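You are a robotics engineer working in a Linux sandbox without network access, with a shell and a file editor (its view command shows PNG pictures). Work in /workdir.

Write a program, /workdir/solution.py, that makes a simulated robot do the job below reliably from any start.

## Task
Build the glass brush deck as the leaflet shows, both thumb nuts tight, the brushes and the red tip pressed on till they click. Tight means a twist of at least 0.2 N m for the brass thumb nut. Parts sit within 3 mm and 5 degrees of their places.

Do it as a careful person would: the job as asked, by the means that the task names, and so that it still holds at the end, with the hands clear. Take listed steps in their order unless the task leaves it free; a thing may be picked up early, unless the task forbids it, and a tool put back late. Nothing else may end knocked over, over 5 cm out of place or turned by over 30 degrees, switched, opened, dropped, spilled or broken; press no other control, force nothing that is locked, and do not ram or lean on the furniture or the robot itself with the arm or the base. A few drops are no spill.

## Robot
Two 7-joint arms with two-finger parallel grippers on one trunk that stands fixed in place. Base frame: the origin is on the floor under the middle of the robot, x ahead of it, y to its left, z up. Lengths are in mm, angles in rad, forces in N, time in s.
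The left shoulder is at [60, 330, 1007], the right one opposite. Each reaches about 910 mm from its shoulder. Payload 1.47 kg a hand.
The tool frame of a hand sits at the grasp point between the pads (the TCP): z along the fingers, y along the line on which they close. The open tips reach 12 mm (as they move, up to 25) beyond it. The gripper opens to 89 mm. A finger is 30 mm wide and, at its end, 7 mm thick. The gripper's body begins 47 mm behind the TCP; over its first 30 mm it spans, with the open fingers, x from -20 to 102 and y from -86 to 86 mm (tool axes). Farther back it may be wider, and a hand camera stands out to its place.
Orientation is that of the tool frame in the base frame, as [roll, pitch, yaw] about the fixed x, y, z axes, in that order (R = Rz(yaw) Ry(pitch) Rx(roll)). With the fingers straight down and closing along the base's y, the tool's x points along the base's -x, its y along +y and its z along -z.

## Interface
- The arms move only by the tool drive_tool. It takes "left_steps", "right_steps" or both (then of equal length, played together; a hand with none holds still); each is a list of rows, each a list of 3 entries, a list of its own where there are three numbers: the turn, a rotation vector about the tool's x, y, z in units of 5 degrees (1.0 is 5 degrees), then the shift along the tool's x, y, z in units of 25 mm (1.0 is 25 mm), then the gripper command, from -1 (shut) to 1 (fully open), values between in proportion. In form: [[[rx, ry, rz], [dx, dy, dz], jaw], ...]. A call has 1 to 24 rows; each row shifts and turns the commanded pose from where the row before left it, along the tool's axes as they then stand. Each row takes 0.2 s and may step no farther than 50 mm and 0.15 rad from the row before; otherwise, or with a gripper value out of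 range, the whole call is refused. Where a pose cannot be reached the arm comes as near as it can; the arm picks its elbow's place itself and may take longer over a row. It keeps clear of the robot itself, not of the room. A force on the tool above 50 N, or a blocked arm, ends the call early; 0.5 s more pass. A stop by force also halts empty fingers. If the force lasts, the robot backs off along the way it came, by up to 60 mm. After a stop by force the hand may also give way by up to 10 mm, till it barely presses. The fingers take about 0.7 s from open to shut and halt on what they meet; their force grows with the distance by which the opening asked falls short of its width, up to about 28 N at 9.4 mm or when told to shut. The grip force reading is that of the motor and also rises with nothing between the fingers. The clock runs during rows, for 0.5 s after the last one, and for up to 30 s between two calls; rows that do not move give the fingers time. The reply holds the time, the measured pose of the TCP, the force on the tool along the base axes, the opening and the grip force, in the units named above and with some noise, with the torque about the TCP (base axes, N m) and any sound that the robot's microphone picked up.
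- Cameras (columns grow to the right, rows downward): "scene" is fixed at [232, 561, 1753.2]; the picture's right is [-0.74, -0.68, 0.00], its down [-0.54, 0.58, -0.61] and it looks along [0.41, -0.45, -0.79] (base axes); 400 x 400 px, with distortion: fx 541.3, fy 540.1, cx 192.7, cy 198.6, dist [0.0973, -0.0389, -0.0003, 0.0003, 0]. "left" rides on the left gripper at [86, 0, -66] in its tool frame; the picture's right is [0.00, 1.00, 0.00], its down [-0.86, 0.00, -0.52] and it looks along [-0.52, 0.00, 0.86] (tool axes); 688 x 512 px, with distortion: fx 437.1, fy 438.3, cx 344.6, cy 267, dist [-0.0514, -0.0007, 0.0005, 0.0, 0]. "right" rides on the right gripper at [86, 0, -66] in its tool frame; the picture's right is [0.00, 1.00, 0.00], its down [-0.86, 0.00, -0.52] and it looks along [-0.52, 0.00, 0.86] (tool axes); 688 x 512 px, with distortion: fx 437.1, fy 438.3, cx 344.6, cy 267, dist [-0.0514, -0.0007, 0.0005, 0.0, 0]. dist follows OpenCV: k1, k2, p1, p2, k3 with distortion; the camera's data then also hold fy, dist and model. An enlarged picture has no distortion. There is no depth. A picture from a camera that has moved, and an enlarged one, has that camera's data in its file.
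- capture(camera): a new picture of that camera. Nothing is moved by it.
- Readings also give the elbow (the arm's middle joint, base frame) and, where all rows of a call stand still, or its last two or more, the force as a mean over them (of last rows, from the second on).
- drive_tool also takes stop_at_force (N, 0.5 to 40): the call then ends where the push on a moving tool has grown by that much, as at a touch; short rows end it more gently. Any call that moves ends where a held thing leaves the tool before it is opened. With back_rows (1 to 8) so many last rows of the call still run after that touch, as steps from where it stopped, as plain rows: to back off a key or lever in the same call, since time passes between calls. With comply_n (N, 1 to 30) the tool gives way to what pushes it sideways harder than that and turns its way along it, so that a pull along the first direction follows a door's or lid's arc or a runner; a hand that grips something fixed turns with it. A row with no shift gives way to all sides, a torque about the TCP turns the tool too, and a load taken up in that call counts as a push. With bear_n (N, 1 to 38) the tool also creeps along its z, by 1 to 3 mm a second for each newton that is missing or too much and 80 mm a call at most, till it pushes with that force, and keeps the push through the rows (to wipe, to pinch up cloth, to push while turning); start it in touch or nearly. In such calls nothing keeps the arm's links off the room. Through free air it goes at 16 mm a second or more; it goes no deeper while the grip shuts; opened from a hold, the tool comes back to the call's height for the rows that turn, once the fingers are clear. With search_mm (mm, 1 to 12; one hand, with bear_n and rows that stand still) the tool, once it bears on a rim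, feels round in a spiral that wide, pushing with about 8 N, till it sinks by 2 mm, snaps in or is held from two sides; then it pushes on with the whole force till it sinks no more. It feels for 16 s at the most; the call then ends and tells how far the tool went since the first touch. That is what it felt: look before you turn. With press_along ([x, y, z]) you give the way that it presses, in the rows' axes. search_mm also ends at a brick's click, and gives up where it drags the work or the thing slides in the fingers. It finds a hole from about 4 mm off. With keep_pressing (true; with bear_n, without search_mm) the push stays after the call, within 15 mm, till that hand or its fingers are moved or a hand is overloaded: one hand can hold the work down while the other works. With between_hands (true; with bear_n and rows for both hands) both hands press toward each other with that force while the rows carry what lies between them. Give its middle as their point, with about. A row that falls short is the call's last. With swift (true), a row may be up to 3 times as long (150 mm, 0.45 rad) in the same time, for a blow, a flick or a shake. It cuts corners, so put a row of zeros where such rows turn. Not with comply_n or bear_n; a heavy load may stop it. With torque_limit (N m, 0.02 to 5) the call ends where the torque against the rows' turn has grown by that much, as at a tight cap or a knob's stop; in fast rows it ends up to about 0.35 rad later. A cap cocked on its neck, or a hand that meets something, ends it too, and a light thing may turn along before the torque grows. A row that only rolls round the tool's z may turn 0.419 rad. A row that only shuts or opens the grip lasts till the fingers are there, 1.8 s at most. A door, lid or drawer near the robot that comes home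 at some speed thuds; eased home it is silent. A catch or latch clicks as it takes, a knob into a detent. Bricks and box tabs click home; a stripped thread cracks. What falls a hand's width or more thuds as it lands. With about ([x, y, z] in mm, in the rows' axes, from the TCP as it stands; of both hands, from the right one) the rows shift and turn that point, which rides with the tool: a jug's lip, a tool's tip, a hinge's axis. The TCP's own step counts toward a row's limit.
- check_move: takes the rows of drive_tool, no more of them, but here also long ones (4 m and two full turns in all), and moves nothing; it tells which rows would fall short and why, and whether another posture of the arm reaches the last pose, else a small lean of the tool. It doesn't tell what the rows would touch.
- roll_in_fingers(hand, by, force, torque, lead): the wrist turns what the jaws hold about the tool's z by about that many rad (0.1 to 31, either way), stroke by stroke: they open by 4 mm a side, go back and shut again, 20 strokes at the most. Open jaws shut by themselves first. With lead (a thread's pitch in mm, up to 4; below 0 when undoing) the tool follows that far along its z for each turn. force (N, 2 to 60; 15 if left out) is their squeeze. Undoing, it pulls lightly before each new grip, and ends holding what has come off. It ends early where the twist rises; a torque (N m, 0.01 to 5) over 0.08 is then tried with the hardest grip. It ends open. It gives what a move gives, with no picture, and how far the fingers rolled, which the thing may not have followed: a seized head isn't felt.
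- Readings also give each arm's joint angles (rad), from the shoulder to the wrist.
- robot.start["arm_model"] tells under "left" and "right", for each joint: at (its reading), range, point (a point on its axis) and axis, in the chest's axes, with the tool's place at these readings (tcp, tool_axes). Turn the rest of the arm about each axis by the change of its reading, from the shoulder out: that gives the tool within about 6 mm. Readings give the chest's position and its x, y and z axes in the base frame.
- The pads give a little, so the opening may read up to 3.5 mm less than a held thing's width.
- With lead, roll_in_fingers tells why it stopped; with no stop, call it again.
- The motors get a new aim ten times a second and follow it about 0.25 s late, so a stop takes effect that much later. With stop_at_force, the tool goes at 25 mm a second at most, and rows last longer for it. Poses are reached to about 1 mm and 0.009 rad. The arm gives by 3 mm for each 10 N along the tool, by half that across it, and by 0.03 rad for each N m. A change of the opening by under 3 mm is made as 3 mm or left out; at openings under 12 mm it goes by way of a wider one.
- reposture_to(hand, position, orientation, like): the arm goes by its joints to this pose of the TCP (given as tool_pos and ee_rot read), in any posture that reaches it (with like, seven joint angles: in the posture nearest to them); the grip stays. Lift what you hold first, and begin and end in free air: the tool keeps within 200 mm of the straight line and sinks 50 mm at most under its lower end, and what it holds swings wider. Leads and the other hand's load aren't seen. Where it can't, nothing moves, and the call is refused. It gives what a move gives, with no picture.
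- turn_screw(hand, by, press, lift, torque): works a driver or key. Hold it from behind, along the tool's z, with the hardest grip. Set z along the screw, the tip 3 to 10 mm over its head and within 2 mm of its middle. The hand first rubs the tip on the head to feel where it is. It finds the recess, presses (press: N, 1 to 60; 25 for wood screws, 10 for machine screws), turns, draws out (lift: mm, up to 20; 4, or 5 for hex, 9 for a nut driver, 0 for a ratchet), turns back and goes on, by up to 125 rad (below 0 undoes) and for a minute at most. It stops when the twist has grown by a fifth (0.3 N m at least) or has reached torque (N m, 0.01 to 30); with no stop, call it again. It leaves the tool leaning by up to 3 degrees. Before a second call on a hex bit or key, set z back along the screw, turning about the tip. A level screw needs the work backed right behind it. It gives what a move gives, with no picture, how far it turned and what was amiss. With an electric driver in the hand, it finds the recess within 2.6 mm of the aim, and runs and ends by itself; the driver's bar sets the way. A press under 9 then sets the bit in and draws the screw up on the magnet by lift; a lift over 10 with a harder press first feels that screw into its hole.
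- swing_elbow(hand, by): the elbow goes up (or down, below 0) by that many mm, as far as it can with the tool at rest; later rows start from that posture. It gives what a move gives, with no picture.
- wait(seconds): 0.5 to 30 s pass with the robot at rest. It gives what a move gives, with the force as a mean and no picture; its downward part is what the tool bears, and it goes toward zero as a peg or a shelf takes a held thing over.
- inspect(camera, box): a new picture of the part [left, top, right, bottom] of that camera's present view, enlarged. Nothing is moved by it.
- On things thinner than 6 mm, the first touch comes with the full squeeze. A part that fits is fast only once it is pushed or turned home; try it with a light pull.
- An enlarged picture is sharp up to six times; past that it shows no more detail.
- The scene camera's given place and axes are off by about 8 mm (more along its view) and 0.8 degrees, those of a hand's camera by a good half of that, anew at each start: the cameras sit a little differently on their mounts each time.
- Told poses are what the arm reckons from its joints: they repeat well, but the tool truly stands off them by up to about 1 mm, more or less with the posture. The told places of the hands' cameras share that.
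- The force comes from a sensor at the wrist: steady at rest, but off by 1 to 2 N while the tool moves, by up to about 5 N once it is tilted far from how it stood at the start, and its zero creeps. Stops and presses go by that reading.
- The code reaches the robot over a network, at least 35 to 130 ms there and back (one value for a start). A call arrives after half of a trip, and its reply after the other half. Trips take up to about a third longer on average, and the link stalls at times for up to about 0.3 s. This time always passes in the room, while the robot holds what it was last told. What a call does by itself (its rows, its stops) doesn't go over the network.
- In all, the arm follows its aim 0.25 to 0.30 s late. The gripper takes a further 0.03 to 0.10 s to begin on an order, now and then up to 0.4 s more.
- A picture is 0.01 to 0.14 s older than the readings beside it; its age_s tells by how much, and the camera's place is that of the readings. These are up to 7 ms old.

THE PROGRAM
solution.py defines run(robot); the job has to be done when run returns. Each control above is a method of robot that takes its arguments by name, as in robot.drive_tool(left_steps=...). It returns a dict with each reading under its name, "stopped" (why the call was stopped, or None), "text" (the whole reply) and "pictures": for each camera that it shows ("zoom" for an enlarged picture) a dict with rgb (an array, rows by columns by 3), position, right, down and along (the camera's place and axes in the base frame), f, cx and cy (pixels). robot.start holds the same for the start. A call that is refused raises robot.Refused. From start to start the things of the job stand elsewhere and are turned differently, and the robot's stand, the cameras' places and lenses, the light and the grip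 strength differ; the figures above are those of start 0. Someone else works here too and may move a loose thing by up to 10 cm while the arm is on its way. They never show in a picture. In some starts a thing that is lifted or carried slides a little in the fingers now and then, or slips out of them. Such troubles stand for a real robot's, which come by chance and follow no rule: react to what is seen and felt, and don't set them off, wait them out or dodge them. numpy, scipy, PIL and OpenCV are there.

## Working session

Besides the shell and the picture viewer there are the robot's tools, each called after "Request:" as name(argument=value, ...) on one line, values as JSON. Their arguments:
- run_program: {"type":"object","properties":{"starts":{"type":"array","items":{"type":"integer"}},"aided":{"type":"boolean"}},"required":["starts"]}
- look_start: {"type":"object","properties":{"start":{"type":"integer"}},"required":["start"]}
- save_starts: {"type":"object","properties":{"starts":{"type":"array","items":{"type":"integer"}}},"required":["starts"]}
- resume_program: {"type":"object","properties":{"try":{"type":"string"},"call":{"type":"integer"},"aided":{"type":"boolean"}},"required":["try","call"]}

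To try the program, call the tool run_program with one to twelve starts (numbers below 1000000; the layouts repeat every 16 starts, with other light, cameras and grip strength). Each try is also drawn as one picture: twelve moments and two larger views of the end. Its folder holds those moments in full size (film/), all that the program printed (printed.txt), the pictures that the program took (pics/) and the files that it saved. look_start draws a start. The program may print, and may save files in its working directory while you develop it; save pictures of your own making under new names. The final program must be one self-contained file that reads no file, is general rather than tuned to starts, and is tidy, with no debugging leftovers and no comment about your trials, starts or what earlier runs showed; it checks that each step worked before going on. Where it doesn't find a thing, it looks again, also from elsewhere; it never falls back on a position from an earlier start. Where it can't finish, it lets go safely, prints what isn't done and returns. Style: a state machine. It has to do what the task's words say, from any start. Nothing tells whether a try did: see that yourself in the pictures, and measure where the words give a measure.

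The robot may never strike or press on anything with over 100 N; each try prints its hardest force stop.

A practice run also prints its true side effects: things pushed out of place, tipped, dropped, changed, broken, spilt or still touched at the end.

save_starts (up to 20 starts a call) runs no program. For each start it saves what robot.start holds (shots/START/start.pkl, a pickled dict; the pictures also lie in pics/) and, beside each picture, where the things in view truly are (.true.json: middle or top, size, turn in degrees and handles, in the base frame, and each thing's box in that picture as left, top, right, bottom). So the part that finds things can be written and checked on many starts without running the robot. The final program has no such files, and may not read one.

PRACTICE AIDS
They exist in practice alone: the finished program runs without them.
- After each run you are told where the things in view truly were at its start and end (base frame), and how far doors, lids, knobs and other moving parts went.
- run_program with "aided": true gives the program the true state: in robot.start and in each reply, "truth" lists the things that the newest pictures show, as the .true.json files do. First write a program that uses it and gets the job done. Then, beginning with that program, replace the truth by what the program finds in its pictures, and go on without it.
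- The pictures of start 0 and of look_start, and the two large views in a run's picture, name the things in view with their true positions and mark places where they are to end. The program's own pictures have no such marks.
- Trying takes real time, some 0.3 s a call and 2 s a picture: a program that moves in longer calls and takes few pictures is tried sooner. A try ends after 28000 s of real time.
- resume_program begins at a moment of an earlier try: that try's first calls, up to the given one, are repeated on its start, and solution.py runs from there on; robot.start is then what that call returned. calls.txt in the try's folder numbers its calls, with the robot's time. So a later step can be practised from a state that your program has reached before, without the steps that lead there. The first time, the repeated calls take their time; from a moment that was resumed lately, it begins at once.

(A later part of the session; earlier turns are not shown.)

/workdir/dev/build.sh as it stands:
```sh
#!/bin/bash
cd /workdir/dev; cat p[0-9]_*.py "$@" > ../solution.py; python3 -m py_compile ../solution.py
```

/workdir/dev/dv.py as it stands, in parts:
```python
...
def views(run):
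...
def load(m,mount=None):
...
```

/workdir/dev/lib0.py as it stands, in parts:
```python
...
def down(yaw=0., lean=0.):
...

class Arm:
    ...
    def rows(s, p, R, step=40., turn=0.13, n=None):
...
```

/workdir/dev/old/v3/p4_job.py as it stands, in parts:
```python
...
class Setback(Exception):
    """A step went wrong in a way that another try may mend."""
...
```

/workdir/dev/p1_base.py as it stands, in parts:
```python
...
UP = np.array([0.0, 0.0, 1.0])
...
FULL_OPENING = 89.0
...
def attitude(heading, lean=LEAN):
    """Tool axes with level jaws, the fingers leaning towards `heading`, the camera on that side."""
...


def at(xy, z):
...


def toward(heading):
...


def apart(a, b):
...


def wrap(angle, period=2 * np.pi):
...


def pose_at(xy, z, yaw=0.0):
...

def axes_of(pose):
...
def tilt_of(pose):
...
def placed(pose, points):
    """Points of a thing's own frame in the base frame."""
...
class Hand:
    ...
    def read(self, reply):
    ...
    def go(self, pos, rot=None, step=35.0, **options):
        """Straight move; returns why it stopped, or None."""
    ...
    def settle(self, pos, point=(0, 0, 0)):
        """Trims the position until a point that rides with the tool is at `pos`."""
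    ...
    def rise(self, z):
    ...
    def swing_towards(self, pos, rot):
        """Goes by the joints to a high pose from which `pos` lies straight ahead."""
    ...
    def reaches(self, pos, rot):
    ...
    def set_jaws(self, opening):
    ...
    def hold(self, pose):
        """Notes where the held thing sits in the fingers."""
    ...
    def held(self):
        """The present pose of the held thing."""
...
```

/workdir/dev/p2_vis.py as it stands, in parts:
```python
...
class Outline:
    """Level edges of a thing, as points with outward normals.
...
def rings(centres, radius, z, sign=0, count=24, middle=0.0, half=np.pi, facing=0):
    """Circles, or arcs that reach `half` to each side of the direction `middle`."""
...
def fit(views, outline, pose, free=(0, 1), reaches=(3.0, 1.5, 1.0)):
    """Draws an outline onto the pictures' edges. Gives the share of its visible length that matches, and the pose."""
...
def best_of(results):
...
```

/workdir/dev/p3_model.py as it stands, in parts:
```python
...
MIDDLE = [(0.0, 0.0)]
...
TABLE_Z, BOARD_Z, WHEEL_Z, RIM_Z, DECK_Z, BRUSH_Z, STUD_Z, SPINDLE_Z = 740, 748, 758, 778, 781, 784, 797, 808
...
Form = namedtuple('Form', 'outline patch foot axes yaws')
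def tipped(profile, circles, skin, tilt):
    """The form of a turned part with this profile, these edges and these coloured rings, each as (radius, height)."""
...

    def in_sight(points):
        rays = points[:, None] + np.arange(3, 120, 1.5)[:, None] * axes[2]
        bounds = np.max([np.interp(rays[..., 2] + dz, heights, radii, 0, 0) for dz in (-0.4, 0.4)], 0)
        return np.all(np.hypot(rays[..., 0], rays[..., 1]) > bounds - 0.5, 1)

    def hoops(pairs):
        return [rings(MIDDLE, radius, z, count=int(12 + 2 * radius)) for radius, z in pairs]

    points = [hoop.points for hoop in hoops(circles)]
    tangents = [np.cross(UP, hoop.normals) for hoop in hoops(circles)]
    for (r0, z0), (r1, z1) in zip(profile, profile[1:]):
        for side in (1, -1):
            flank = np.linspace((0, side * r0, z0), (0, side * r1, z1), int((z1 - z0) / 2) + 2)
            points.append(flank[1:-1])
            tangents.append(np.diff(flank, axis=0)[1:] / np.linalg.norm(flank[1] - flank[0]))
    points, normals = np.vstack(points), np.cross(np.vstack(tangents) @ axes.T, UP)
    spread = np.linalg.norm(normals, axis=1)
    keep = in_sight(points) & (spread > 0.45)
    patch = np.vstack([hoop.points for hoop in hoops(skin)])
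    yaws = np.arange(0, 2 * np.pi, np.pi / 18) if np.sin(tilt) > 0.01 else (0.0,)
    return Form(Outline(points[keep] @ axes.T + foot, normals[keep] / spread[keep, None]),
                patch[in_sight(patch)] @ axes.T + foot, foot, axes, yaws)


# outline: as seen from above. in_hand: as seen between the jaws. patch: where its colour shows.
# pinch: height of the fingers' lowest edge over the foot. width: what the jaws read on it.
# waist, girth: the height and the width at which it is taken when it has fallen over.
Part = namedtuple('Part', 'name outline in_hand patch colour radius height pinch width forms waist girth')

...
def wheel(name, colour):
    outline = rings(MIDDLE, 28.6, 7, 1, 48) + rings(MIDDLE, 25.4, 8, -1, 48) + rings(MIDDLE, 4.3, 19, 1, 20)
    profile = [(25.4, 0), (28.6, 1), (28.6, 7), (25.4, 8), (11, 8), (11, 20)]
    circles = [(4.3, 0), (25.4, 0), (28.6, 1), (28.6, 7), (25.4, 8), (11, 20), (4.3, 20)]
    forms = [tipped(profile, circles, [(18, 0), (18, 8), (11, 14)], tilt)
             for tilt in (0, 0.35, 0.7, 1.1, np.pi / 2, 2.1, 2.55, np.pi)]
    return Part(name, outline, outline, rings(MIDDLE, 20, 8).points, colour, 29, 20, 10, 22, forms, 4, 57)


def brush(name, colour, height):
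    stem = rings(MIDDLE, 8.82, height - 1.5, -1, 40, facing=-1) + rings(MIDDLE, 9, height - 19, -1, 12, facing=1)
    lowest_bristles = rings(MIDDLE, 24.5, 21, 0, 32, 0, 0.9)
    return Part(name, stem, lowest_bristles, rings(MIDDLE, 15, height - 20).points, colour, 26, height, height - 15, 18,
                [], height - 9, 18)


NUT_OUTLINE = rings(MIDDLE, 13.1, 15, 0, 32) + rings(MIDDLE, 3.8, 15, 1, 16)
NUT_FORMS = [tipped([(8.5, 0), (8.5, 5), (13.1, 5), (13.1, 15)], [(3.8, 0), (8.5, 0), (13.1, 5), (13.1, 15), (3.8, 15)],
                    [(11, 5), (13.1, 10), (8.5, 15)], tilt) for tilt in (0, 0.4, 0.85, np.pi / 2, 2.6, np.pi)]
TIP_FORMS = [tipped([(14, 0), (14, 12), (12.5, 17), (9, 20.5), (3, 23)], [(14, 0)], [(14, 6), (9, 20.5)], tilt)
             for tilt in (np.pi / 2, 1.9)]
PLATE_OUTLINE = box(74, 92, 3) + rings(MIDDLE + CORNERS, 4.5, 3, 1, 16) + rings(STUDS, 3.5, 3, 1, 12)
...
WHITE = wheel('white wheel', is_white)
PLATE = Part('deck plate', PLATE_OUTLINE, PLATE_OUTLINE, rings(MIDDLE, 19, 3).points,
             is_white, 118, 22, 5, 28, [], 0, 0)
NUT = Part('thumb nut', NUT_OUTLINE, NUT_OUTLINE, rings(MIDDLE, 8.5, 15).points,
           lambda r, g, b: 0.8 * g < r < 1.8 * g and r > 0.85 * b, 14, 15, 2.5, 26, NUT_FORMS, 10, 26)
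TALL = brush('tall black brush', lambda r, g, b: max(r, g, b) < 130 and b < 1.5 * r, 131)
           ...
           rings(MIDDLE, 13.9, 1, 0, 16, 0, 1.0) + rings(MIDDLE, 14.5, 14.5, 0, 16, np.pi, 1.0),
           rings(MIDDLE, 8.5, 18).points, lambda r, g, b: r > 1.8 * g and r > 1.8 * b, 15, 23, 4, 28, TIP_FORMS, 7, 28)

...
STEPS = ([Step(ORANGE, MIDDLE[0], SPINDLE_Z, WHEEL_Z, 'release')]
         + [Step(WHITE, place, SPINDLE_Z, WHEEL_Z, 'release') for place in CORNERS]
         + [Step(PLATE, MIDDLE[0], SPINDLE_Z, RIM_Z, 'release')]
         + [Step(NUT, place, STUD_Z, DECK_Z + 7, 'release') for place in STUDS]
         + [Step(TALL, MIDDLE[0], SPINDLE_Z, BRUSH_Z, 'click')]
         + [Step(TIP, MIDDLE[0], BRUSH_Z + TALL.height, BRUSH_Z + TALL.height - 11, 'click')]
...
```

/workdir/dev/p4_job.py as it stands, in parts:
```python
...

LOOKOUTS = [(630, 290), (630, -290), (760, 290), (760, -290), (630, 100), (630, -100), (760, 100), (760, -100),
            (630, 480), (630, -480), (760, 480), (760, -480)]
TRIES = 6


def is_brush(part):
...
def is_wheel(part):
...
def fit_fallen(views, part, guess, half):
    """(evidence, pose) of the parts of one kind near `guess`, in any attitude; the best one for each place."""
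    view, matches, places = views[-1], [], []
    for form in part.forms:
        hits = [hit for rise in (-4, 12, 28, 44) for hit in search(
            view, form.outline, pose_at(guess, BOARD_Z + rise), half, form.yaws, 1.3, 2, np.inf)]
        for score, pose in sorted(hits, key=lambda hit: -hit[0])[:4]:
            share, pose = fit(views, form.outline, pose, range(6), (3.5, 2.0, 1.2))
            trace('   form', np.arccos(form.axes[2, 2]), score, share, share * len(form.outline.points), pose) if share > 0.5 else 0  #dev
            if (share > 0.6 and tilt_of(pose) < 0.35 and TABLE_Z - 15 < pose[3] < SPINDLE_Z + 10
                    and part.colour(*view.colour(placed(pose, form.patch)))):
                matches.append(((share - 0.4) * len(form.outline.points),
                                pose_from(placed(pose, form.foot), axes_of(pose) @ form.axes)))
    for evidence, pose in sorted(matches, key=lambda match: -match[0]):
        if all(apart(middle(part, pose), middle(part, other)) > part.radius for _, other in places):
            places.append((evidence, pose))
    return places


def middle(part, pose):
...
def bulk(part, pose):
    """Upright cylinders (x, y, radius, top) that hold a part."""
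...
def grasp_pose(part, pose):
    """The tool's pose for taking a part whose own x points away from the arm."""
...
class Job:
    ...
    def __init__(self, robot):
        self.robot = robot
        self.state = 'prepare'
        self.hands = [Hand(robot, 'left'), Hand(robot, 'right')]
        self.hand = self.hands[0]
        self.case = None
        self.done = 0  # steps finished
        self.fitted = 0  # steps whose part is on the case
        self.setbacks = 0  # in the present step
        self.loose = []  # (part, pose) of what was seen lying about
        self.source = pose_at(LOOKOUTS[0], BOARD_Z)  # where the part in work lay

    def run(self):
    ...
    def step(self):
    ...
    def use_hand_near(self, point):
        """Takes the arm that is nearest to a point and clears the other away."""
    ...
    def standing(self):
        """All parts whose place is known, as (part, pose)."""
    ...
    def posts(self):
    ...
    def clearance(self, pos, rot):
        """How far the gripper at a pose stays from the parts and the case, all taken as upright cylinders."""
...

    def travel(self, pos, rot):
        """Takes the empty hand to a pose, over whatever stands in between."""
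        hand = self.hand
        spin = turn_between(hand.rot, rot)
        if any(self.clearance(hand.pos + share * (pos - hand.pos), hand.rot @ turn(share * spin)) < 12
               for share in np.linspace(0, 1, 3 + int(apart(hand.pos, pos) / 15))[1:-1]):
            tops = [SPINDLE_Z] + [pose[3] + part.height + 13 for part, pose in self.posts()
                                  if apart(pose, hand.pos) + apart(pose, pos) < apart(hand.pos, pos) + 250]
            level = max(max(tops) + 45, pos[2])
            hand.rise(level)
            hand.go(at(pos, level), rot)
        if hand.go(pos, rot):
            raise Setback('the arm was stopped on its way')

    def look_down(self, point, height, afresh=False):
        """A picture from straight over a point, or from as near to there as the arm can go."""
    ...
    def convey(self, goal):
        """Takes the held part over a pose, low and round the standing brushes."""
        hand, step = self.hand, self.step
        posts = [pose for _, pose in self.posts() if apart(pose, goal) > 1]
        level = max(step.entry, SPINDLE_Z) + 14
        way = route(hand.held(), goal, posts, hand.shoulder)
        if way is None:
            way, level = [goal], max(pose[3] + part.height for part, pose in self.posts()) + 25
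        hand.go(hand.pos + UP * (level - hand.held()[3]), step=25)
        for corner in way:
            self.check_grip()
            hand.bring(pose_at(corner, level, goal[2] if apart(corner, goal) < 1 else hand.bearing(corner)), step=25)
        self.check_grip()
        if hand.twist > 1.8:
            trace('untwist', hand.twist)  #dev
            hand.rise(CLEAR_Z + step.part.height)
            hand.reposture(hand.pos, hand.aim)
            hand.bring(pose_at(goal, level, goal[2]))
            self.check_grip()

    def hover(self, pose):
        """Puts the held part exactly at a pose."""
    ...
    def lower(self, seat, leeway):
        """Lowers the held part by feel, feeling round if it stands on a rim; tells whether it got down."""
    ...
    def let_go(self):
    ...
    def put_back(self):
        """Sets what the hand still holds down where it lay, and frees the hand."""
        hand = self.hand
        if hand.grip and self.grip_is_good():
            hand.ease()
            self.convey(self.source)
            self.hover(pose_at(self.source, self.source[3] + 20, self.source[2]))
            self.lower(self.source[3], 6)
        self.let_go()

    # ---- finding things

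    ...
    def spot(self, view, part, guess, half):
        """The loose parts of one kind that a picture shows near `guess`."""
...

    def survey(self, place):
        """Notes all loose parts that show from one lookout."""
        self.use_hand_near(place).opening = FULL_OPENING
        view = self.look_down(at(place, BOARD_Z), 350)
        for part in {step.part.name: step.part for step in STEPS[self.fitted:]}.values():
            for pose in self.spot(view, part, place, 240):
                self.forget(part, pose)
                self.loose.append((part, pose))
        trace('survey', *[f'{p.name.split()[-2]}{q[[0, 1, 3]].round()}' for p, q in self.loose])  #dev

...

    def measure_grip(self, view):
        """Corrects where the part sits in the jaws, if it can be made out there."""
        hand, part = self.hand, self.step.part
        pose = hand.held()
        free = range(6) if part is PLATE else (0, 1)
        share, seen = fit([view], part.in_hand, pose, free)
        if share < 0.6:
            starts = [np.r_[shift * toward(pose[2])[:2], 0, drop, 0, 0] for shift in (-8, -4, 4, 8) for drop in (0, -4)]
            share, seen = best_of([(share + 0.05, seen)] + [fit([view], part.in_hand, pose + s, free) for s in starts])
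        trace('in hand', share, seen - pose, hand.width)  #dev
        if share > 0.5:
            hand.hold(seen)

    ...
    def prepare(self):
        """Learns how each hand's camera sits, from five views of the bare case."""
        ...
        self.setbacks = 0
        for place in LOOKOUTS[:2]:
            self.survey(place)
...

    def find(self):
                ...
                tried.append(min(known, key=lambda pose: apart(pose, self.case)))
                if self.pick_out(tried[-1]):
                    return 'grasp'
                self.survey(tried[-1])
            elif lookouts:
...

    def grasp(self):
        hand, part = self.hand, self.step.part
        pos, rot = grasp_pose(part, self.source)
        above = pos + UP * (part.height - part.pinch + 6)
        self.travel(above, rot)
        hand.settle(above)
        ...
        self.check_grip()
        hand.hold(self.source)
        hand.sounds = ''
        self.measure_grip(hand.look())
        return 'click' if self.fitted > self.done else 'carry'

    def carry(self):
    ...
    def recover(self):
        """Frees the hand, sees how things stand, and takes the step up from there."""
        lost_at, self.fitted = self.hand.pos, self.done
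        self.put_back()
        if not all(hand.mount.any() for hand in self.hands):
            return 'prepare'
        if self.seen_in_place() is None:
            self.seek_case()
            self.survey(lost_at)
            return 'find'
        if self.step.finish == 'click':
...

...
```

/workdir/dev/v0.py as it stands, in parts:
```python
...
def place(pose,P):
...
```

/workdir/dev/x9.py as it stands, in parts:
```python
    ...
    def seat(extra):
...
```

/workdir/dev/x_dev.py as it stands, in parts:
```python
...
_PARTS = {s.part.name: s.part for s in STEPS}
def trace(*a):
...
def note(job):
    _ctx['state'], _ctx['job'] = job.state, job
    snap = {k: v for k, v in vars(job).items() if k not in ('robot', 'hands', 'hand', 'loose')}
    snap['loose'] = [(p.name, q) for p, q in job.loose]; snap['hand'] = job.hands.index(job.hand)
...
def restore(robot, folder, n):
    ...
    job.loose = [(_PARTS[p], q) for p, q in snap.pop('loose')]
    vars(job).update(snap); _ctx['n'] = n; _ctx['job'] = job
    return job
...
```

View /workdir/dev/a.png

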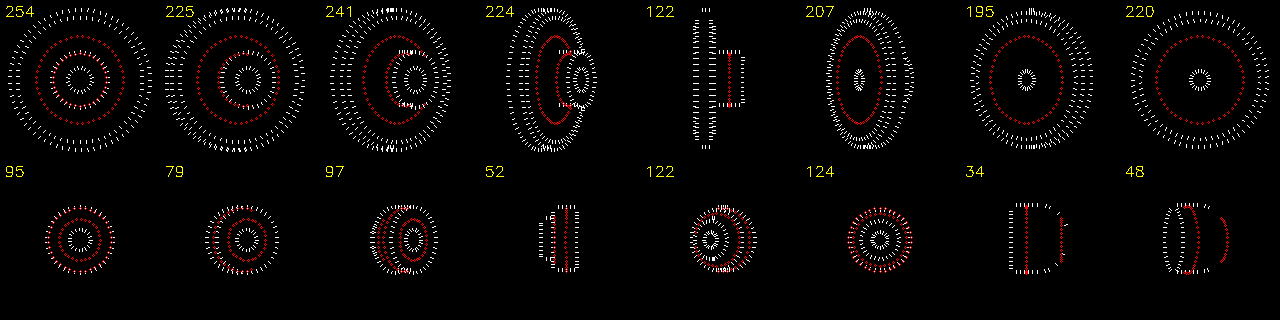

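```bash
cd /workdir/dev; python3 - <<'E'
s=open('p3_model.py').read()
old=s[s.index("    def in_sight(points):"):s.index("# outline: as seen from above.")]
new='''    def in_sight(points):
        rays = points[:, None] + np.arange(3, 120, 1.5)[:, None] * axes[2]
        return np.all(np.hypot(rays[..., 0], rays[..., 1]) > np.interp(rays[..., 2], heights, radii, 0, 0) - 0.5, 1)

    def hoops(pairs):
        return [rings(MIDDLE, radius, z, count=int(12 + 2 * radius)) for radius, z in pairs]

    points = [hoop.points for hoop in hoops(circles)]
    tangents = [np.cross(UP, hoop.normals) for hoop in hoops(circles)]
    for (r0, z0), (r1, z1) in zip(profile, profile[1:]):
        length = np.hypot(r1 - r0, z1 - z0)
        for side in (1, -1) if z1 > z0 + 1 else ():
            way = np.array([0, side * (r1 - r0), z1 - z0]) / length
            points.append((0, side * r0, z0) + np.outer(np.arange(1.2, length - 0.5, 1.8), way))
            tangents.append(np.tile(way, (len(points[-1]), 1)))
    points, normals = np.vstack(points), np.cross(np.vstack(tangents) @ axes.T, UP)
    spread = np.linalg.norm(normals, axis=1)
    keep = in_sight(points) & (spread > 0.45)
    points, normals = points[keep] @ axes.T + foot, normals[keep] / spread[keep, None]
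    offsets = points - points[:, None]
    keep = ~np.any((np.hypot(offsets[..., 0], offsets[..., 1]) < 1.8) & (offsets[..., 2] > 2.4), 1)
    patch = np.vstack([hoop.points for hoop in hoops(skin)])
    yaws = np.arange(0, 2 * np.pi, np.pi / 18) if np.sin(tilt) > 0.01 else (0.0,)
    return Form(Outline(points[keep], normals[keep]), patch[in_sight(patch)] @ axes.T + foot, foot, axes, yaws)


'''
s=s.replace(old,new)
s=s.replace("[(18, 0), (18, 8), (11, 14)]","[(18, 0.5), (18, 7.5), (11, 14)]").replace("[(11, 5), (13.1, 10), (8.5, 15)]","[(11, 5.5), (12.4, 10), (8.5, 14.5)]").replace("[(14, 6), (9, 20.5)]","[(13.2, 6), (8, 20.5)]")
open('p3_model.py','w').write(s)
E
python3 t19.py; cat > t20.py <<'E'
from dv import *
import dv,sys
from multiprocessing import Pool
def job(a):
    r,i=a
    vs=views(r); m0,m1=vs[i],vs[i+1]; part=STEPS[m1['done']].part
    src=vs[i+2]['source']; rows=[]
    dv.trace=lambda *a: rows.append(a)
    res=fit_fallen([load(m0),load(m1)],part,src,25)
    ev={}
    for _,tilt,score,share,n,pose in rows:
        if tilt_of(pose)<0.35: ev[round(tilt,1)]=max(ev.get(round(tilt,1),0),round(n/share*(share-0.4)))
    return r,part.name,[(round(e),(p-src)[[0,1,3,4,5]].round(2)) for e,p in res],ev
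if __name__=='__main__':
    cv2.setNumThreads(1)
    jobs=[]
    for r in ['035_start%d'%k for k in (39,40,42,43,44,45,46,47,49,50)]:
        vs=views(r)
        for i in range(len(vs)-2):
            if [v['state'] for v in vs[i:i+3]]==['find','find','grasp'] and vs[i]['done'] in (0,2,6,7): jobs.append((r,i))
    with Pool(os.cpu_count()) as p:
        for x in p.map(job,jobs): print(*x)
E
nproc; time python3 t20.py | sed 's/np.float64//g; s/array//g' | cut -c1-190
```

```text
   form 1.57 0.85 0.78 59.05 [586.51 250.57   4.73 747.37   0.01  -0.03]
   form 1.57 0.79 0.53 40.20 [589.36 253.54   4.73 763.5    0.08  -0.17]
[(28.654054054054047, array([585.42, 260.22,  -1.52, 776.07,   1.58,   0.03]))]
5.214366912841797
   form 0.00 0.86 0.91 169.00 [584.21 328.83   0.27 752.59   0.01   0.03]
   form 0.00 0.85 0.92 170.00 [584.22 328.85   0.06 752.55   0.01   0.03]
   form 0.00 0.79 0.91 169.00 [584.21 328.82   0.06 752.63   0.01   0.03]
   form 0.00 0.76 0.82 152.00 [662.71 366.15   0.67 754.22   0.01   0.02]
   form 0.35 0.82 0.57 116.00 [665.97 368.14   0.38 745.7    0.12  -0.21]
   form 0.35 0.78 0.81 164.00 [580.68 333.99   2.13 745.77   0.3    0.21]
   form 0.35 0.76 0.60 122.00 [665.68 370.76   1.03 742.25   0.22  -0.13]
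   form 0.70 0.67 0.50 110.00 [658.92 365.68   3.83 733.03   0.01   0.1 ]
   form 1.57 0.82 1.00 76.00 [585.64 249.91   4.73 748.07  -0.    -0.01]
   form 1.57 0.77 1.00 76.00 [585.41 249.92   4.73 748.05  -0.     0.  ]
   form 1.57 0.70 1.00 76.00 [585.58 249.91   4.73 748.06  -0.    -0.01]
   form 1.57 0.56 1.00 76.00 [585.57 249.91   4.73 748.04  -0.    -0.01]
   form 2.55 0.91 0.51 91.00 [586.45 332.22   0.35 736.03   0.09   0.09]
   form 2.55 0.89 0.91 163.00 [578.59 328.51   0.65 734.88  -0.17   0.44]
   form 2.55 0.84 0.51 92.00 [665.25 368.55   3.62 739.32   0.2   -0.27]
   form 3.14 0.94 0.89 135.00 [583.81 329.73   0.01 739.85   0.05   0.03]
   form 3.14 0.90 0.88 133.00 [583.79 329.76   0.06 739.81   0.05   0.03]
   form 3.14 0.82 0.64 96.00 [578.89 325.93  -0.06 761.36   0.01   0.26]
   form 3.14 0.80 0.58 88.00 [661.24 364.32  -0.01 740.43  -0.08   0.07]
[(96.0, array([584.22, 328.85,   0.06, 752.55,   0.01,   0.03])), (78.0, array([662.71, 366.15,   0.67, 754.22,   0.01,   0.02])), (45.6, array([585.26, 259.97,  -1.55, 776.65,   1.57,   0.02]))]
5.412288665771484
2
035_start39 orange wheel [(94, ([-0.  , -0.03, -0.65,  0.  ,  0.01]))] {(0.0): 94, (0.4): 39}
035_start39 white wheel [(79, ([-0.  , -0.05, -1.01,  0.  ,  0.01]))] {(0.0): 79, (0.4): 34, (3.1): 34}
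035_start39 thumb nut [(34, ([-1.5 , -0.29,  0.04, -0.02,  0.1 ]))] {(0.0): 34, (0.4): 34, (3.1): 17}
035_start39 thumb nut [(34, ([-1.23, -0.51, -0.86, -0.04,  0.09]))] {(0.0): 33, (0.4): 34, (3.1): 16}
035_start40 orange wheel [(87, ([-0.02, -0.05, -0.25,  0.  ,  0.01]))] {(0.0): 87, (0.4): 42}
035_start40 white wheel [(88, ([-0.02, -0.06, -0.27,  0.  ,  0.01]))] {(0.0): 88, (0.4): 32}
035_start40 thumb nut [(34, ([ 0.09, -0.18, -0.19, -0.01, -0.01]))] {(0.0): 34, (3.1): 16}
035_start40 thumb nut [(36, ([-1.46, -0.19,  0.47, -0.01,  0.1 ]))] {(0.0): 33, (0.4): 36, (1.6): 7, (3.1): 15}
035_start42 orange wheel [(92, ([-0.03, -0.04, -0.22,  0.  ,  0.01]))] {(0.0): 92, (0.4): 23, (3.1): 73}
035_start42 white wheel [(89, ([-0.04, -0.04,  0.17,  0.01,  0.01]))] {(0.0): 89, (0.4): 41, (3.1): 73}
035_start42 thumb nut [(41, ([ 0.  ,  0.84,  0.95,  0.05, -0.  ]))] {(0.0): 34, (0.4): 41, (3.1): 17}
035_start42 thumb nut [(34, ([ 0.1 , -0.17, -0.52, -0.01, -0.01]))] {(0.0): 34, (0.4): 31, (3.1): 16}
035_start43 orange wheel [(85, ([-0.  , -0.04, -0.13, -0.01,  0.01]))] {(0.0): 85, (0.4): 38, (3.1): 70}
035_start43 white wheel [(75, ([-0.03, -0.03, -0.27,  0.  ,  0.02]))] {(0.0): 75, (0.4): 40, (3.1): 35}
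035_start43 thumb nut [(32, ([ 0.01,  0.05, -0.13,  0.  , -0.  ]))] {(0.0): 32, (0.4): 19, (3.1): 16}
035_start43 thumb nut [(33, ([ 0.48, -1.13, -0.94, -0.07, -0.03]))] {(0.0): 33, (0.4): 33, (3.1): 17}
035_start44 orange wheel [(92, ([-0.01, -0.02,  0.16,  0.  ,  0.01]))] {(0.0): 92, (0.4): 35}
035_start44 white wheel [(55, ([-0.01, -0.06, -0.85, -0.  ,  0.  ]))] {(0.0): 55, (0.4): 23}
035_start44 thumb nut [(38, ([-0.06,  0.81,  0.4 ,  0.05,  0.  ]))] {(0.0): 33, (0.4): 38, (3.1): 17}
035_start44 thumb nut [(37, ([-1.  ,  0.12,  0.28,  0.01,  0.07]))] {(0.0): 33, (0.4): 37, (3.1): 15}
035_start45 orange wheel [(93, ([-0.02, -0.04, -0.15, -0.  ,  0.01]))] {(0.0): 93, (0.4): 42}
035_start45 white wheel [(84, ([-0.04, -0.04, -0.64, -0.01,  0.01]))] {(0.0): 84}
035_start45 thumb nut [(35, ([-1.26, -0.5 ,  0.54, -0.04,  0.09]))] {(0.0): 33, (0.4): 35, (3.1): 16}
035_start45 thumb nut [(37, ([ 1.11, -0.49, -0.35, -0.03, -0.08]))] {(0.0): 32, (0.4): 37, (3.1): 15}
035_start45 thumb nut [(33, ([ 0.03, -1.12, -1.18, -0.08, -0.  ]))] {(0.0): 33, (0.4): 33, (3.1): 16}
035_start46 orange wheel [(90, ([ 0.  , -0.04, -0.25,  0.  ,  0.  ]))] {(0.0): 90, (0.4): 38}
035_start46 orange wheel [(90, ([ 0.01, -0.05,  0.05,  0.  ,  0.  ]))] {(0.0): 90, (0.4): 38}
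035_start46 white wheel [(91, ([-0.02, -0.05,  0.04, -0.  ,  0.01]))] {(0.0): 91, (0.4): 38}
035_start46 thumb nut [(33, ([ 0.12, -0.32, -1.14, -0.02, -0.01]))] {(0.0): 33, (0.4): 30, (3.1): 16}
035_start46 thumb nut [(35, ([-1.39, -0.12,  0.1 , -0.01,  0.09]))] {(0.0): 33, (0.4): 35, (3.1): 16}
035_start47 orange wheel [(73, ([ 0.03, -0.04, -0.85, -0.  , -0.01]))] {(0.0): 73, (0.4): 37, (3.1): 21}
035_start47 white wheel [(86, ([-0.01, -0.  ,  1.21,  0.  ,  0.01]))] {(0.0): 86, (0.4): 61, (3.1): 74}
035_start47 thumb nut [(33, ([-0.11, -0.05,  0.16, -0.  ,  0.01]))] {(0.0): 33, (3.1): 14}
035_start47 thumb nut [(35, ([-1.36, -0.31,  1.12, -0.02,  0.09]))] {(0.0): 33, (0.4): 35, (3.1): 16}
035_start49 orange wheel [(61, ([-0.52,  0.67, 10.07,  1.23,  2.82]))] {(0.0): 60, (0.4): 33, (3.1): 61}
035_start49 white wheel [(81, ([0.01, 0.03, 1.95, 0.01, 0.01]))] {(0.0): 81, (0.4): 45, (3.1): 73}
035_start49 thumb nut [(39, ([ 0.39,  0.88,  0.81,  0.05, -0.03]))] {(0.0): 34, (0.4): 39, (3.1): 15}
035_start49 thumb nut [(33, ([ 0.12, -0.82, -0.6 , -0.06, -0.01]))] {(0.0): 33, (0.4): 33, (3.1): 17}
035_start50 orange wheel [(86, ([-0.04,  0.  ,  1.42,  0.01,  0.  ]))] {(0.0): 86, (3.1): 69}
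035_start50 white wheel [(82, ([-0.03, -0.  ,  1.51,  0.01,  0.01]))] {(0.0): 82, (0.4): 39, (3.1): 75}
035_start50 thumb nut [(33, ([-0.01, -0.45, -1.26, -0.03,  0.  ]))] {(0.0): 33, (0.4): 31, (3.1): 15}
035_start50 thumb nut [(34, ([ 0.54, -0.89, -0.01, -0.06, -0.04]))] {(0.0): 33, (0.4): 34, (3.1): 15}
real	1m41.960s
user	3m8.329s
sys	0m0.175s
```

```bash
cd /workdir/dev; python3 - <<'E'
s=open('p3_model.py').read()
s=s.replace("count=int(12 + 2 * radius)) for radius, z in pairs]","count=int(12 + 2 * radius) if radius > 5 else 48) for radius, z in pairs]")
s=s.replace("for tilt in (np.pi / 2, 1.9)]","for tilt in (0, np.pi / 2, 1.9)]")
open('p3_model.py','w').write(s)

s=open('p4_job.py').read()
s=s.replace('''LOOKOUTS = [(630, 290), (630, -290), (760, 290), (760, -290), (630, 100), (630, -100), (760, 100), (760, -100),
            (630, 480), (630, -480), (760, 480), (760, -480)]
''','''BOARDS = [(630, 290), (630, -290)]
LOOKOUTS = [(x, y) for x in (600, 720, 840) for y in range(-480, 481, 120)]
''')
s=s.replace("LOOKOUTS[:2]","BOARDS").replace("""        self.source = pose_at(LOOKOUTS[0], BOARD_Z)  # where the part in work lay
""","""        self.source = pose_at(BOARDS[0], BOARD_Z)  # where the part in work lay
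        self.bays = []  # (part, pose) of what was taken from a level place
        self.fallen = set()  # names of the parts that may lie in any attitude
""")
s=s.replace("TABLE_Z - 15 < pose[3] < SPINDLE_Z + 10","TABLE_Z - 2.5 - 30 * tilt_of(pose) < pose[3] < SPINDLE_Z + 10")
old=s[s.index("            tops = [SPINDLE_Z] + [pose[3]"):s.index("            hand.rise(level)\n            hand.go(at(pos, level), rot)")]
s=s.replace(old,"            level = max(self.skyline(pos) + 45, pos[2])\n")
s=s.replace('''    def travel(self, pos, rot):''','''    def skyline(self, pos):
        """The height of the tallest thing near the hand's way to a point."""
        here = self.hand.pos
        return max([SPINDLE_Z] + [bulk(part, pose)[0][3] + 13 for part, pose in self.posts()
                                  if apart(pose, here) + apart(pose, pos) < apart(here, pos) + 250])

    def travel(self, pos, rot):''')
s=s.replace("""        hand.go(hand.pos + UP * (level - hand.held()[3]), step=25)
""","""        sag = step.part.radius * np.sin(tilt_of(hand.held()))
        hand.go(hand.pos + UP * (level + sag - hand.held()[3]), step=25)
""")
old=s[s.index("            self.convey(self.source)"):s.index("        self.let_go()\n\n    # ---- finding")]
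s=s.replace(old,"""            bay = self.bays[-1][1]
            self.convey(bay)
            self.hover(pose_at(bay, bay[3] + 20, bay[2]))
            self.lower(bay[3], 6)
""")
old=s[s.index("    def survey(self, place):"):s.index("    def measure_grip(")]
new='''    def spot_fallen(self, views, guess, half):
        """The loose parts of the kind in work near `guess` if such a one has fallen, the surest first."""
        part = self.step.part
        seats = [pose for kind, pose in self.standing()[:self.fitted] if kind is part]
        return [pose for pose in (fit_fallen(views, part, guess, half) if part.name in self.fallen else [])
                if all(apart(pose, seat) > 6 or pose[3] > seat[3] + 9 for seat in seats)]

    def survey(self, place):
        """Notes all loose parts that show from one lookout."""
        self.use_hand_near(place).opening = FULL_OPENING
        view = self.look_down(at(place, BOARD_Z), 350)
        kinds = {step.part.name: step.part for step in STEPS[self.fitted:]}.values()
        for part, pose in ([(part, pose) for part in kinds for pose in self.spot(view, part, place, 240)]
                           + [(self.step.part, pose) for pose in self.spot_fallen([view], place, 70)]):
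            self.forget(part, pose)
            self.loose.append((part, pose))
        trace('survey', np.array(place[:2]), *[f'{p.name.split()[-2]}{q[[0, 1, 3]].round()}' + (f'T{tilt_of(q):.1f}' if tilt_of(q) > 0.1 else '') for p, q in self.loose if not self.fallen or p is self.step.part])  #dev

    def forget(self, part, pose):
        self.loose = [(p, q) for p, q in self.loose
                      if p is not part or apart(middle(p, q), middle(p, pose)) > part.radius + 5]

    def pick_out(self, guess):
        """Measures the part in work from two sides; tells whether it is where it was noted."""
        part, hand = self.step.part, self.use_hand_near(guess)
        hand.opening = part.width + 18
        top, height = at(middle(part, guess), bulk(part, guess)[-1][3]), 220 if part is PLATE else 170
        aside = 60 * toward(hand.bearing(guess) + np.pi / 2)
        views = [self.look_down(top + aside, height, afresh=True), self.look_down(top, height)]
        self.forget(part, guess)
        roughs = self.spot_fallen(views, top, 25)[:1] or self.spot(views[1], part, guess, 25)
        if not roughs:
            return False
        trace('rough', roughs[0])  #dev
        if tilt_of(roughs[0]) > TOPPLED:
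            self.source = roughs[0]
            return True
        if part is PLATE or is_wheel(part) or tilt_of(roughs[0]) > 0.15:
            free = range(6) if part is PLATE else (0, 1, 3, 4, 5)
        else:
            free, roughs = (0, 1, 3), [pose_at(rough, rough[3]) for rough in roughs]
        share, pose = best_of([fit(views, part.outline, rough, free) for rough in roughs])
        trace('picked', share, pose)  #dev
        if tilt_of(pose) < 0.04:
            pose[4:] = 0
        for level in (BOARD_Z, TABLE_Z):
            if abs(pose[3] - level) < 3 and tilt_of(pose) == 0:
                pose[3] = level
        self.source = self.free_side(pose)
        return share > 0.55

    def free_side(self, pose):
        """The part's pose with its x turned to the way from which the fingers come at it most freely."""
        part, bearing = self.step.part, self.hand.bearing(pose)
        if part is PLATE:
            return np.r_[pose[:2], bearing + wrap(pose[2] - bearing, np.pi), pose[3:]]

        def merit(choice):
            grasp = grasp_pose(part, choice)
            return min(self.clearance(*grasp), 6) - abs(choice[2] - bearing) + 20 * self.hand.reaches(*grasp)

        return max((np.r_[pose[:2], bearing + swing, pose[3:]] for swing in np.linspace(-2.4, 2.4, 25)), key=merit)

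    def side_grasp(self):
        """The tool's pose across the waist of the fallen part, and the lean at which the part would stand upright."""
        hand, part, pose = self.hand, self.step.part, self.source
        waist, shape = placed(pose, UP * part.waist), hand.shape()
        ground = (pose[3] + np.min(np.array(part.profile) @ (-np.sin(tilt_of(pose)), np.cos(tilt_of(pose)))))
        choices = []
        for spin in np.arange(0, 2 * np.pi, np.pi / 16):
            for lean in np.arange(0.75, 3.7, 0.1):
                rot = axes_of(pose) @ attitude(spin, lean)
                pos = waist - rot @ WAIST_AT
                lift = max(0.0, ground + 1.5 - np.min(pos[2] + shape @ rot[2]))
                swing = abs(wrap(np.arctan2(rot[0, 1], -rot[1, 1]) - hand.bearing(pos)))
                if rot[2, 2] < -0.85 and lift < 11 and swing < 2.75 and hand.reaches(pos, rot):
                    merit = (min(self.clearance(pos + UP * lift, rot), 5) - 8 * max(lean, FLAT_LEAN)
                             - 0.5 * lift - 6 * abs(rot[2, 1]) - 0.3 * swing)
                    choices.append((merit, pos + UP * lift, rot, lean))
        if not choices:
            raise Setback('it lies where it cannot be taken')
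        trace('side grasp', best_of(choices)[0], best_of(choices)[1], best_of(choices)[2][:, 2], best_of(choices)[3], len(choices))  #dev
        return best_of(choices)[1:]

    def free_bay(self, lean):
        """The tool's pose for setting a righted part down where there is most room."""
        hand, choices = self.hand, []
        for part, bay in self.bays:
            for shift in (10, 30) if part is not PLATE and not is_brush(part) else ():
                for swing in (0, 0.4, -0.4, 0.8, -0.8):
                    rot = attitude(hand.bearing(bay) + swing, lean)
                    pos = at(bay, bay[3] + max(self.step.part.waist, 12)) + (shift, 0, 0) - rot @ WAIST_AT
                    room = min(self.clearance(pos, rot), 8) + 50 * hand.reaches(pos, rot)
                    choices.append((room - 2 * abs(swing) + 0.02 * shift - 0.01 * apart(pos, hand.pos), pos, rot))
        trace('bay', best_of(choices)[0], best_of(choices)[1], best_of(choices)[2][:, 2])  #dev
        return best_of(choices)[1:]

'''
s=s.replace(old,new)
s=s.replace("""                if self.pick_out(tried[-1]):
                    return 'grasp'
                self.survey(tried[-1])""","""                if self.pick_out(tried[-1]):
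                    return 'upend' if tilt_of(self.source) > TOPPLED else 'grasp'
                self.survey(tried[-1])""")
s=s.replace("""    def grasp(self):
        hand, part = self.hand, self.step.part
        pos, rot = grasp_pose(part, self.source)
        above = pos + UP * (part.height - part.pinch + 6)
""","""    def upend(self):
        \"\"\"Takes a toppled part across its waist, turns it up to a quarter turn towards upright and sets it down.\"\"\"
        hand, part = self.hand, self.step.part
        self.setbacks += 0.5
        hand.opening = part.girth + 18
        pos, rot, lean = self.side_grasp()
        above = pos - 45 * rot[:, 2]
        hand.swing_towards(above, rot)
        self.travel(above, rot)
        hand.settle(above)
        hand.go(pos, stop_at_force=6)
        hand.set_jaws(0)
        trace('upend', hand.pos - pos, hand.width)  #dev
        if abs(hand.width - part.girth) > 4 or self.setbacks > TRIES:
            raise Setback('the toppled part cannot be taken')
        pos, rot = self.free_bay(min(lean, FLAT_LEAN))
        level = self.skyline(pos) + 45 + part.height
        hand.rise(level)
        hand.go(hand.pos, attitude(hand.bearing(hand.pos), 0.3))
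        hand.go(at(pos, level), rot)
        hand.go(pos + UP * 45, stop_at_force=6)
        hand.go(pos - UP * 12, stop_at_force=3)
        trace('set down', hand.pos - pos, hand.width, hand.force)  #dev
        self.let_go()
        self.source = pose_at(pos, BOARD_Z)
        self.survey(pos)
        return 'find'

    def grasp(self):
        hand, part = self.hand, self.step.part
        pos, rot = grasp_pose(part, self.source)
        above = pos + axes_of(self.source)[:, 2] * (part.height - part.pinch + 6)
""")
s=s.replace("""        hand.hold(self.source)
        hand.sounds = ''
""","""        hand.hold(self.source)
        hand.sounds = ''
        if tilt_of(self.source) == 0 and self.source[3] < BOARD_Z + 12:
            self.bays.append((part, self.source))
""")
s=s.replace("""        lost_at, self.fitted = self.hand.pos, self.done
        self.put_back()
""","""        lost_at, self.fitted = self.hand.pos, self.done
        if self.hand.grip or self.setbacks > 1:
            self.fallen.add(self.step.part.name)
        self.put_back()
""")
s=s.replace("""            self.survey(lost_at)
            return 'find'""","""            self.source = pose_at(lost_at, BOARD_Z)
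            self.survey(lost_at)
            return 'find'""")
s=s.replace("""                matches.append(((share - 0.4)""","""                matches.append(((share - 0.4)""")
s=s.replace("""    for evidence, pose in sorted(matches, key=lambda match: -match[0]):
        if all(apart(middle(part, pose), middle(part, other)) > part.radius for _, other in places):
            places.append((evidence, pose))
""","""    for _, pose in sorted(matches, key=lambda match: -match[0]):
        if all(apart(middle(part, pose), middle(part, other)) > part.radius for other in places):
            places.append(pose)
""").replace('''"""(evidence, pose) of the parts of one kind near `guess`, in any attitude; the best one for each place."""''','''"""Poses of the parts of one kind near `guess`, in any attitude, the surest first."""''')
s=s.replace("TRIES = 6\n","""TOPPLED = 0.7  # a part that is tilted by more is set upright first
FLAT_LEAN = 1.15  # the fingers may lean so far without the gripper touching the table
WAIST_AT = np.array([-3.0, 0.0, 15.0])  # where a toppled part is held, in the tool's axes
TRIES = 6
""")
open('p4_job.py','w').write(s)

s=open('p3_model.py').read()
s=s.replace("pinch width forms waist girth')","pinch width profile forms waist girth')")
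s=s.replace("29, 20, 10, 22, forms, 4, 57)","29, 20, 10, 22, profile, forms, 4, 57)")
s=s.replace("                [], height - 9, 18)","                [], [], height - 9, 18)").replace("28, [], 0, 0)","28, [], [], 0, 0)")
s=s.replace("NUT_FORMS = [tipped([(8.5, 0), (8.5, 5), (13.1, 5), (13.1, 15)], ","NUT_PROFILE = [(8.5, 0), (8.5, 5), (13.1, 5), (13.1, 15)]\nTIP_PROFILE = [(14, 0), (14, 12), (12.5, 17), (9, 20.5), (3, 23)]\nNUT_FORMS = [tipped(NUT_PROFILE, ")
s=s.replace("tipped([(14, 0), (14, 12), (12.5, 17), (9, 20.5), (3, 23)], ","tipped(TIP_PROFILE, ")
s=s.replace("26, NUT_FORMS,","26, NUT_PROFILE, NUT_FORMS,").replace("28, TIP_FORMS,","28, TIP_PROFILE, TIP_FORMS,")
open('p3_model.py','w').write(s)

s=open('x_dev.py').read()
s=s.replace("""if k not in ('robot', 'hands', 'hand', 'loose')}""","""if k not in ('robot', 'hands', 'hand', 'loose', 'bays')}
    snap['bays'] = [(p.name, q) for p, q in job.bays]""")
s=s.replace("""    vars(job).update(snap);""","""    job.bays = [(_PARTS[p], q) for p, q in snap.pop('bays', [])]; job.fallen = set()
    for h in hands: h.twist = 0.0
    vars(job).update(snap);""")
open('x_dev.py','w').write(s)
E
cat > x20.py <<'E'

def run(robot):
    job = restore(robot, '035_start48', 103)
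    job.hand.read(robot.start); job.bays = [(WHITE, job.source)]
    job.state = 'recover'; job.setbacks = 1
    adv = job.advance
    job.advance = lambda: (adv(), None if job.done >= 5 else 'find')[1]
    job.run()
E
./build.sh x_dev.py x20.py
```

```text
(no output)
```

Request:
resume_program(try="035_start48", call=103)

```text
start 48: the program crashed; ended at 139 s after 0 calls; force stops 0; side effects: none; picture: runs/040_start48/film.png
truly, at the start (base frame, mm): brush deck case middle [731.0, -24.0, 774.0], turned -105.0 degrees; orange drive wheel middle [659.0, 280.0, 758.0], turned -94.0 degrees; white drive wheel middle [666.0, 369.0, 758.0], turned -94.0 degrees; white drive wheel middle [653.0, 191.0, 758.0], turned -94.0 degrees; white drive wheel middle [586.0, 330.0, 758.0], turned -94.0 degrees; white drive wheel middle [579.0, 242.0, 758.0], turned -94.0 degrees; deck plate middle [779.0, 271.0, 767.0], turned -94.0 degrees; tall black glass brush middle [732.0, -250.0, 814.0], turned -90.0 degrees; short blue glass brush middle [652.0, -208.0, 799.0], turned -90.0 degrees; short blue glass brush middle [653.0, -296.0, 799.0], turned -90.0 degrees; short blue glass brush middle [653.0, -384.0, 799.0], turned -90.0 degrees; short blue glass brush middle [733.0, -340.0, 799.0], turned -90.0 degrees; red brush tip middle [573.0, -296.0, 760.0], turned -90.0 degrees; brass thumb nut middle [572.0, -226.0, 756.0], turned -90.0 degrees; brass thumb nut middle [573.0, -366.0, 756.0], turned -90.0 degrees
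truly, at the end (base frame, mm): brush deck case middle [731.0, -24.0, 774.0], turned -105.0 degrees; orange drive wheel middle [732.0, -24.0, 768.0], turned -118.0 degrees; white drive wheel middle [666.0, 369.0, 758.0], turned -94.0 degrees; white drive wheel middle [783.0, 5.0, 768.0], turned -105.0 degrees; white drive wheel middle [586.0, 330.0, 758.0], turned -94.0 degrees; white drive wheel middle [587.0, 251.0, 776.0], turned 1.0 degrees; deck plate middle [779.0, 271.0, 767.0], turned -94.0 degrees; tall black glass brush middle [732.0, -250.0, 814.0], turned -90.0 degrees; short blue glass brush middle [652.0, -208.0, 799.0], turned -90.0 degrees; short blue glass brush middle [653.0, -296.0, 799.0], turned -90.0 degrees; short blue glass brush middle [653.0, -384.0, 799.0], turned -90.0 degrees; short blue glass brush middle [733.0, -340.0, 799.0], turned -90.0 degrees; red brush tip middle [573.0, -296.0, 760.0], turned -90.0 degrees; brass thumb nut middle [572.0, -226.0, 756.0], turned -90.0 degrees; brass thumb nut middle [573.0, -366.0, 756.0], turned -90.0 degrees; drive wheel board middle [709.0, 276.0, 748.0], turned -94.0 degrees
Traceback (most recent call last):
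  File "solution.py", line 1269, in run
    job.run()
    ~~~~~~~^^
  File "solution.py", line 676, in run
    note(self)  #dev
    ~~~~^^^^^^
  File "solution.py", line 1233, in note
    pickle.dump(_ctx['snaps'], open('snaps.pkl', 'wb'))
    ~~~~~~~~~~~^^^^^^^^^^^^^^^^^^^^^^^^^^^^^^^^^^^^^^^^
AttributeError: Can't get local object 'run.<locals>.<lambda>'
```

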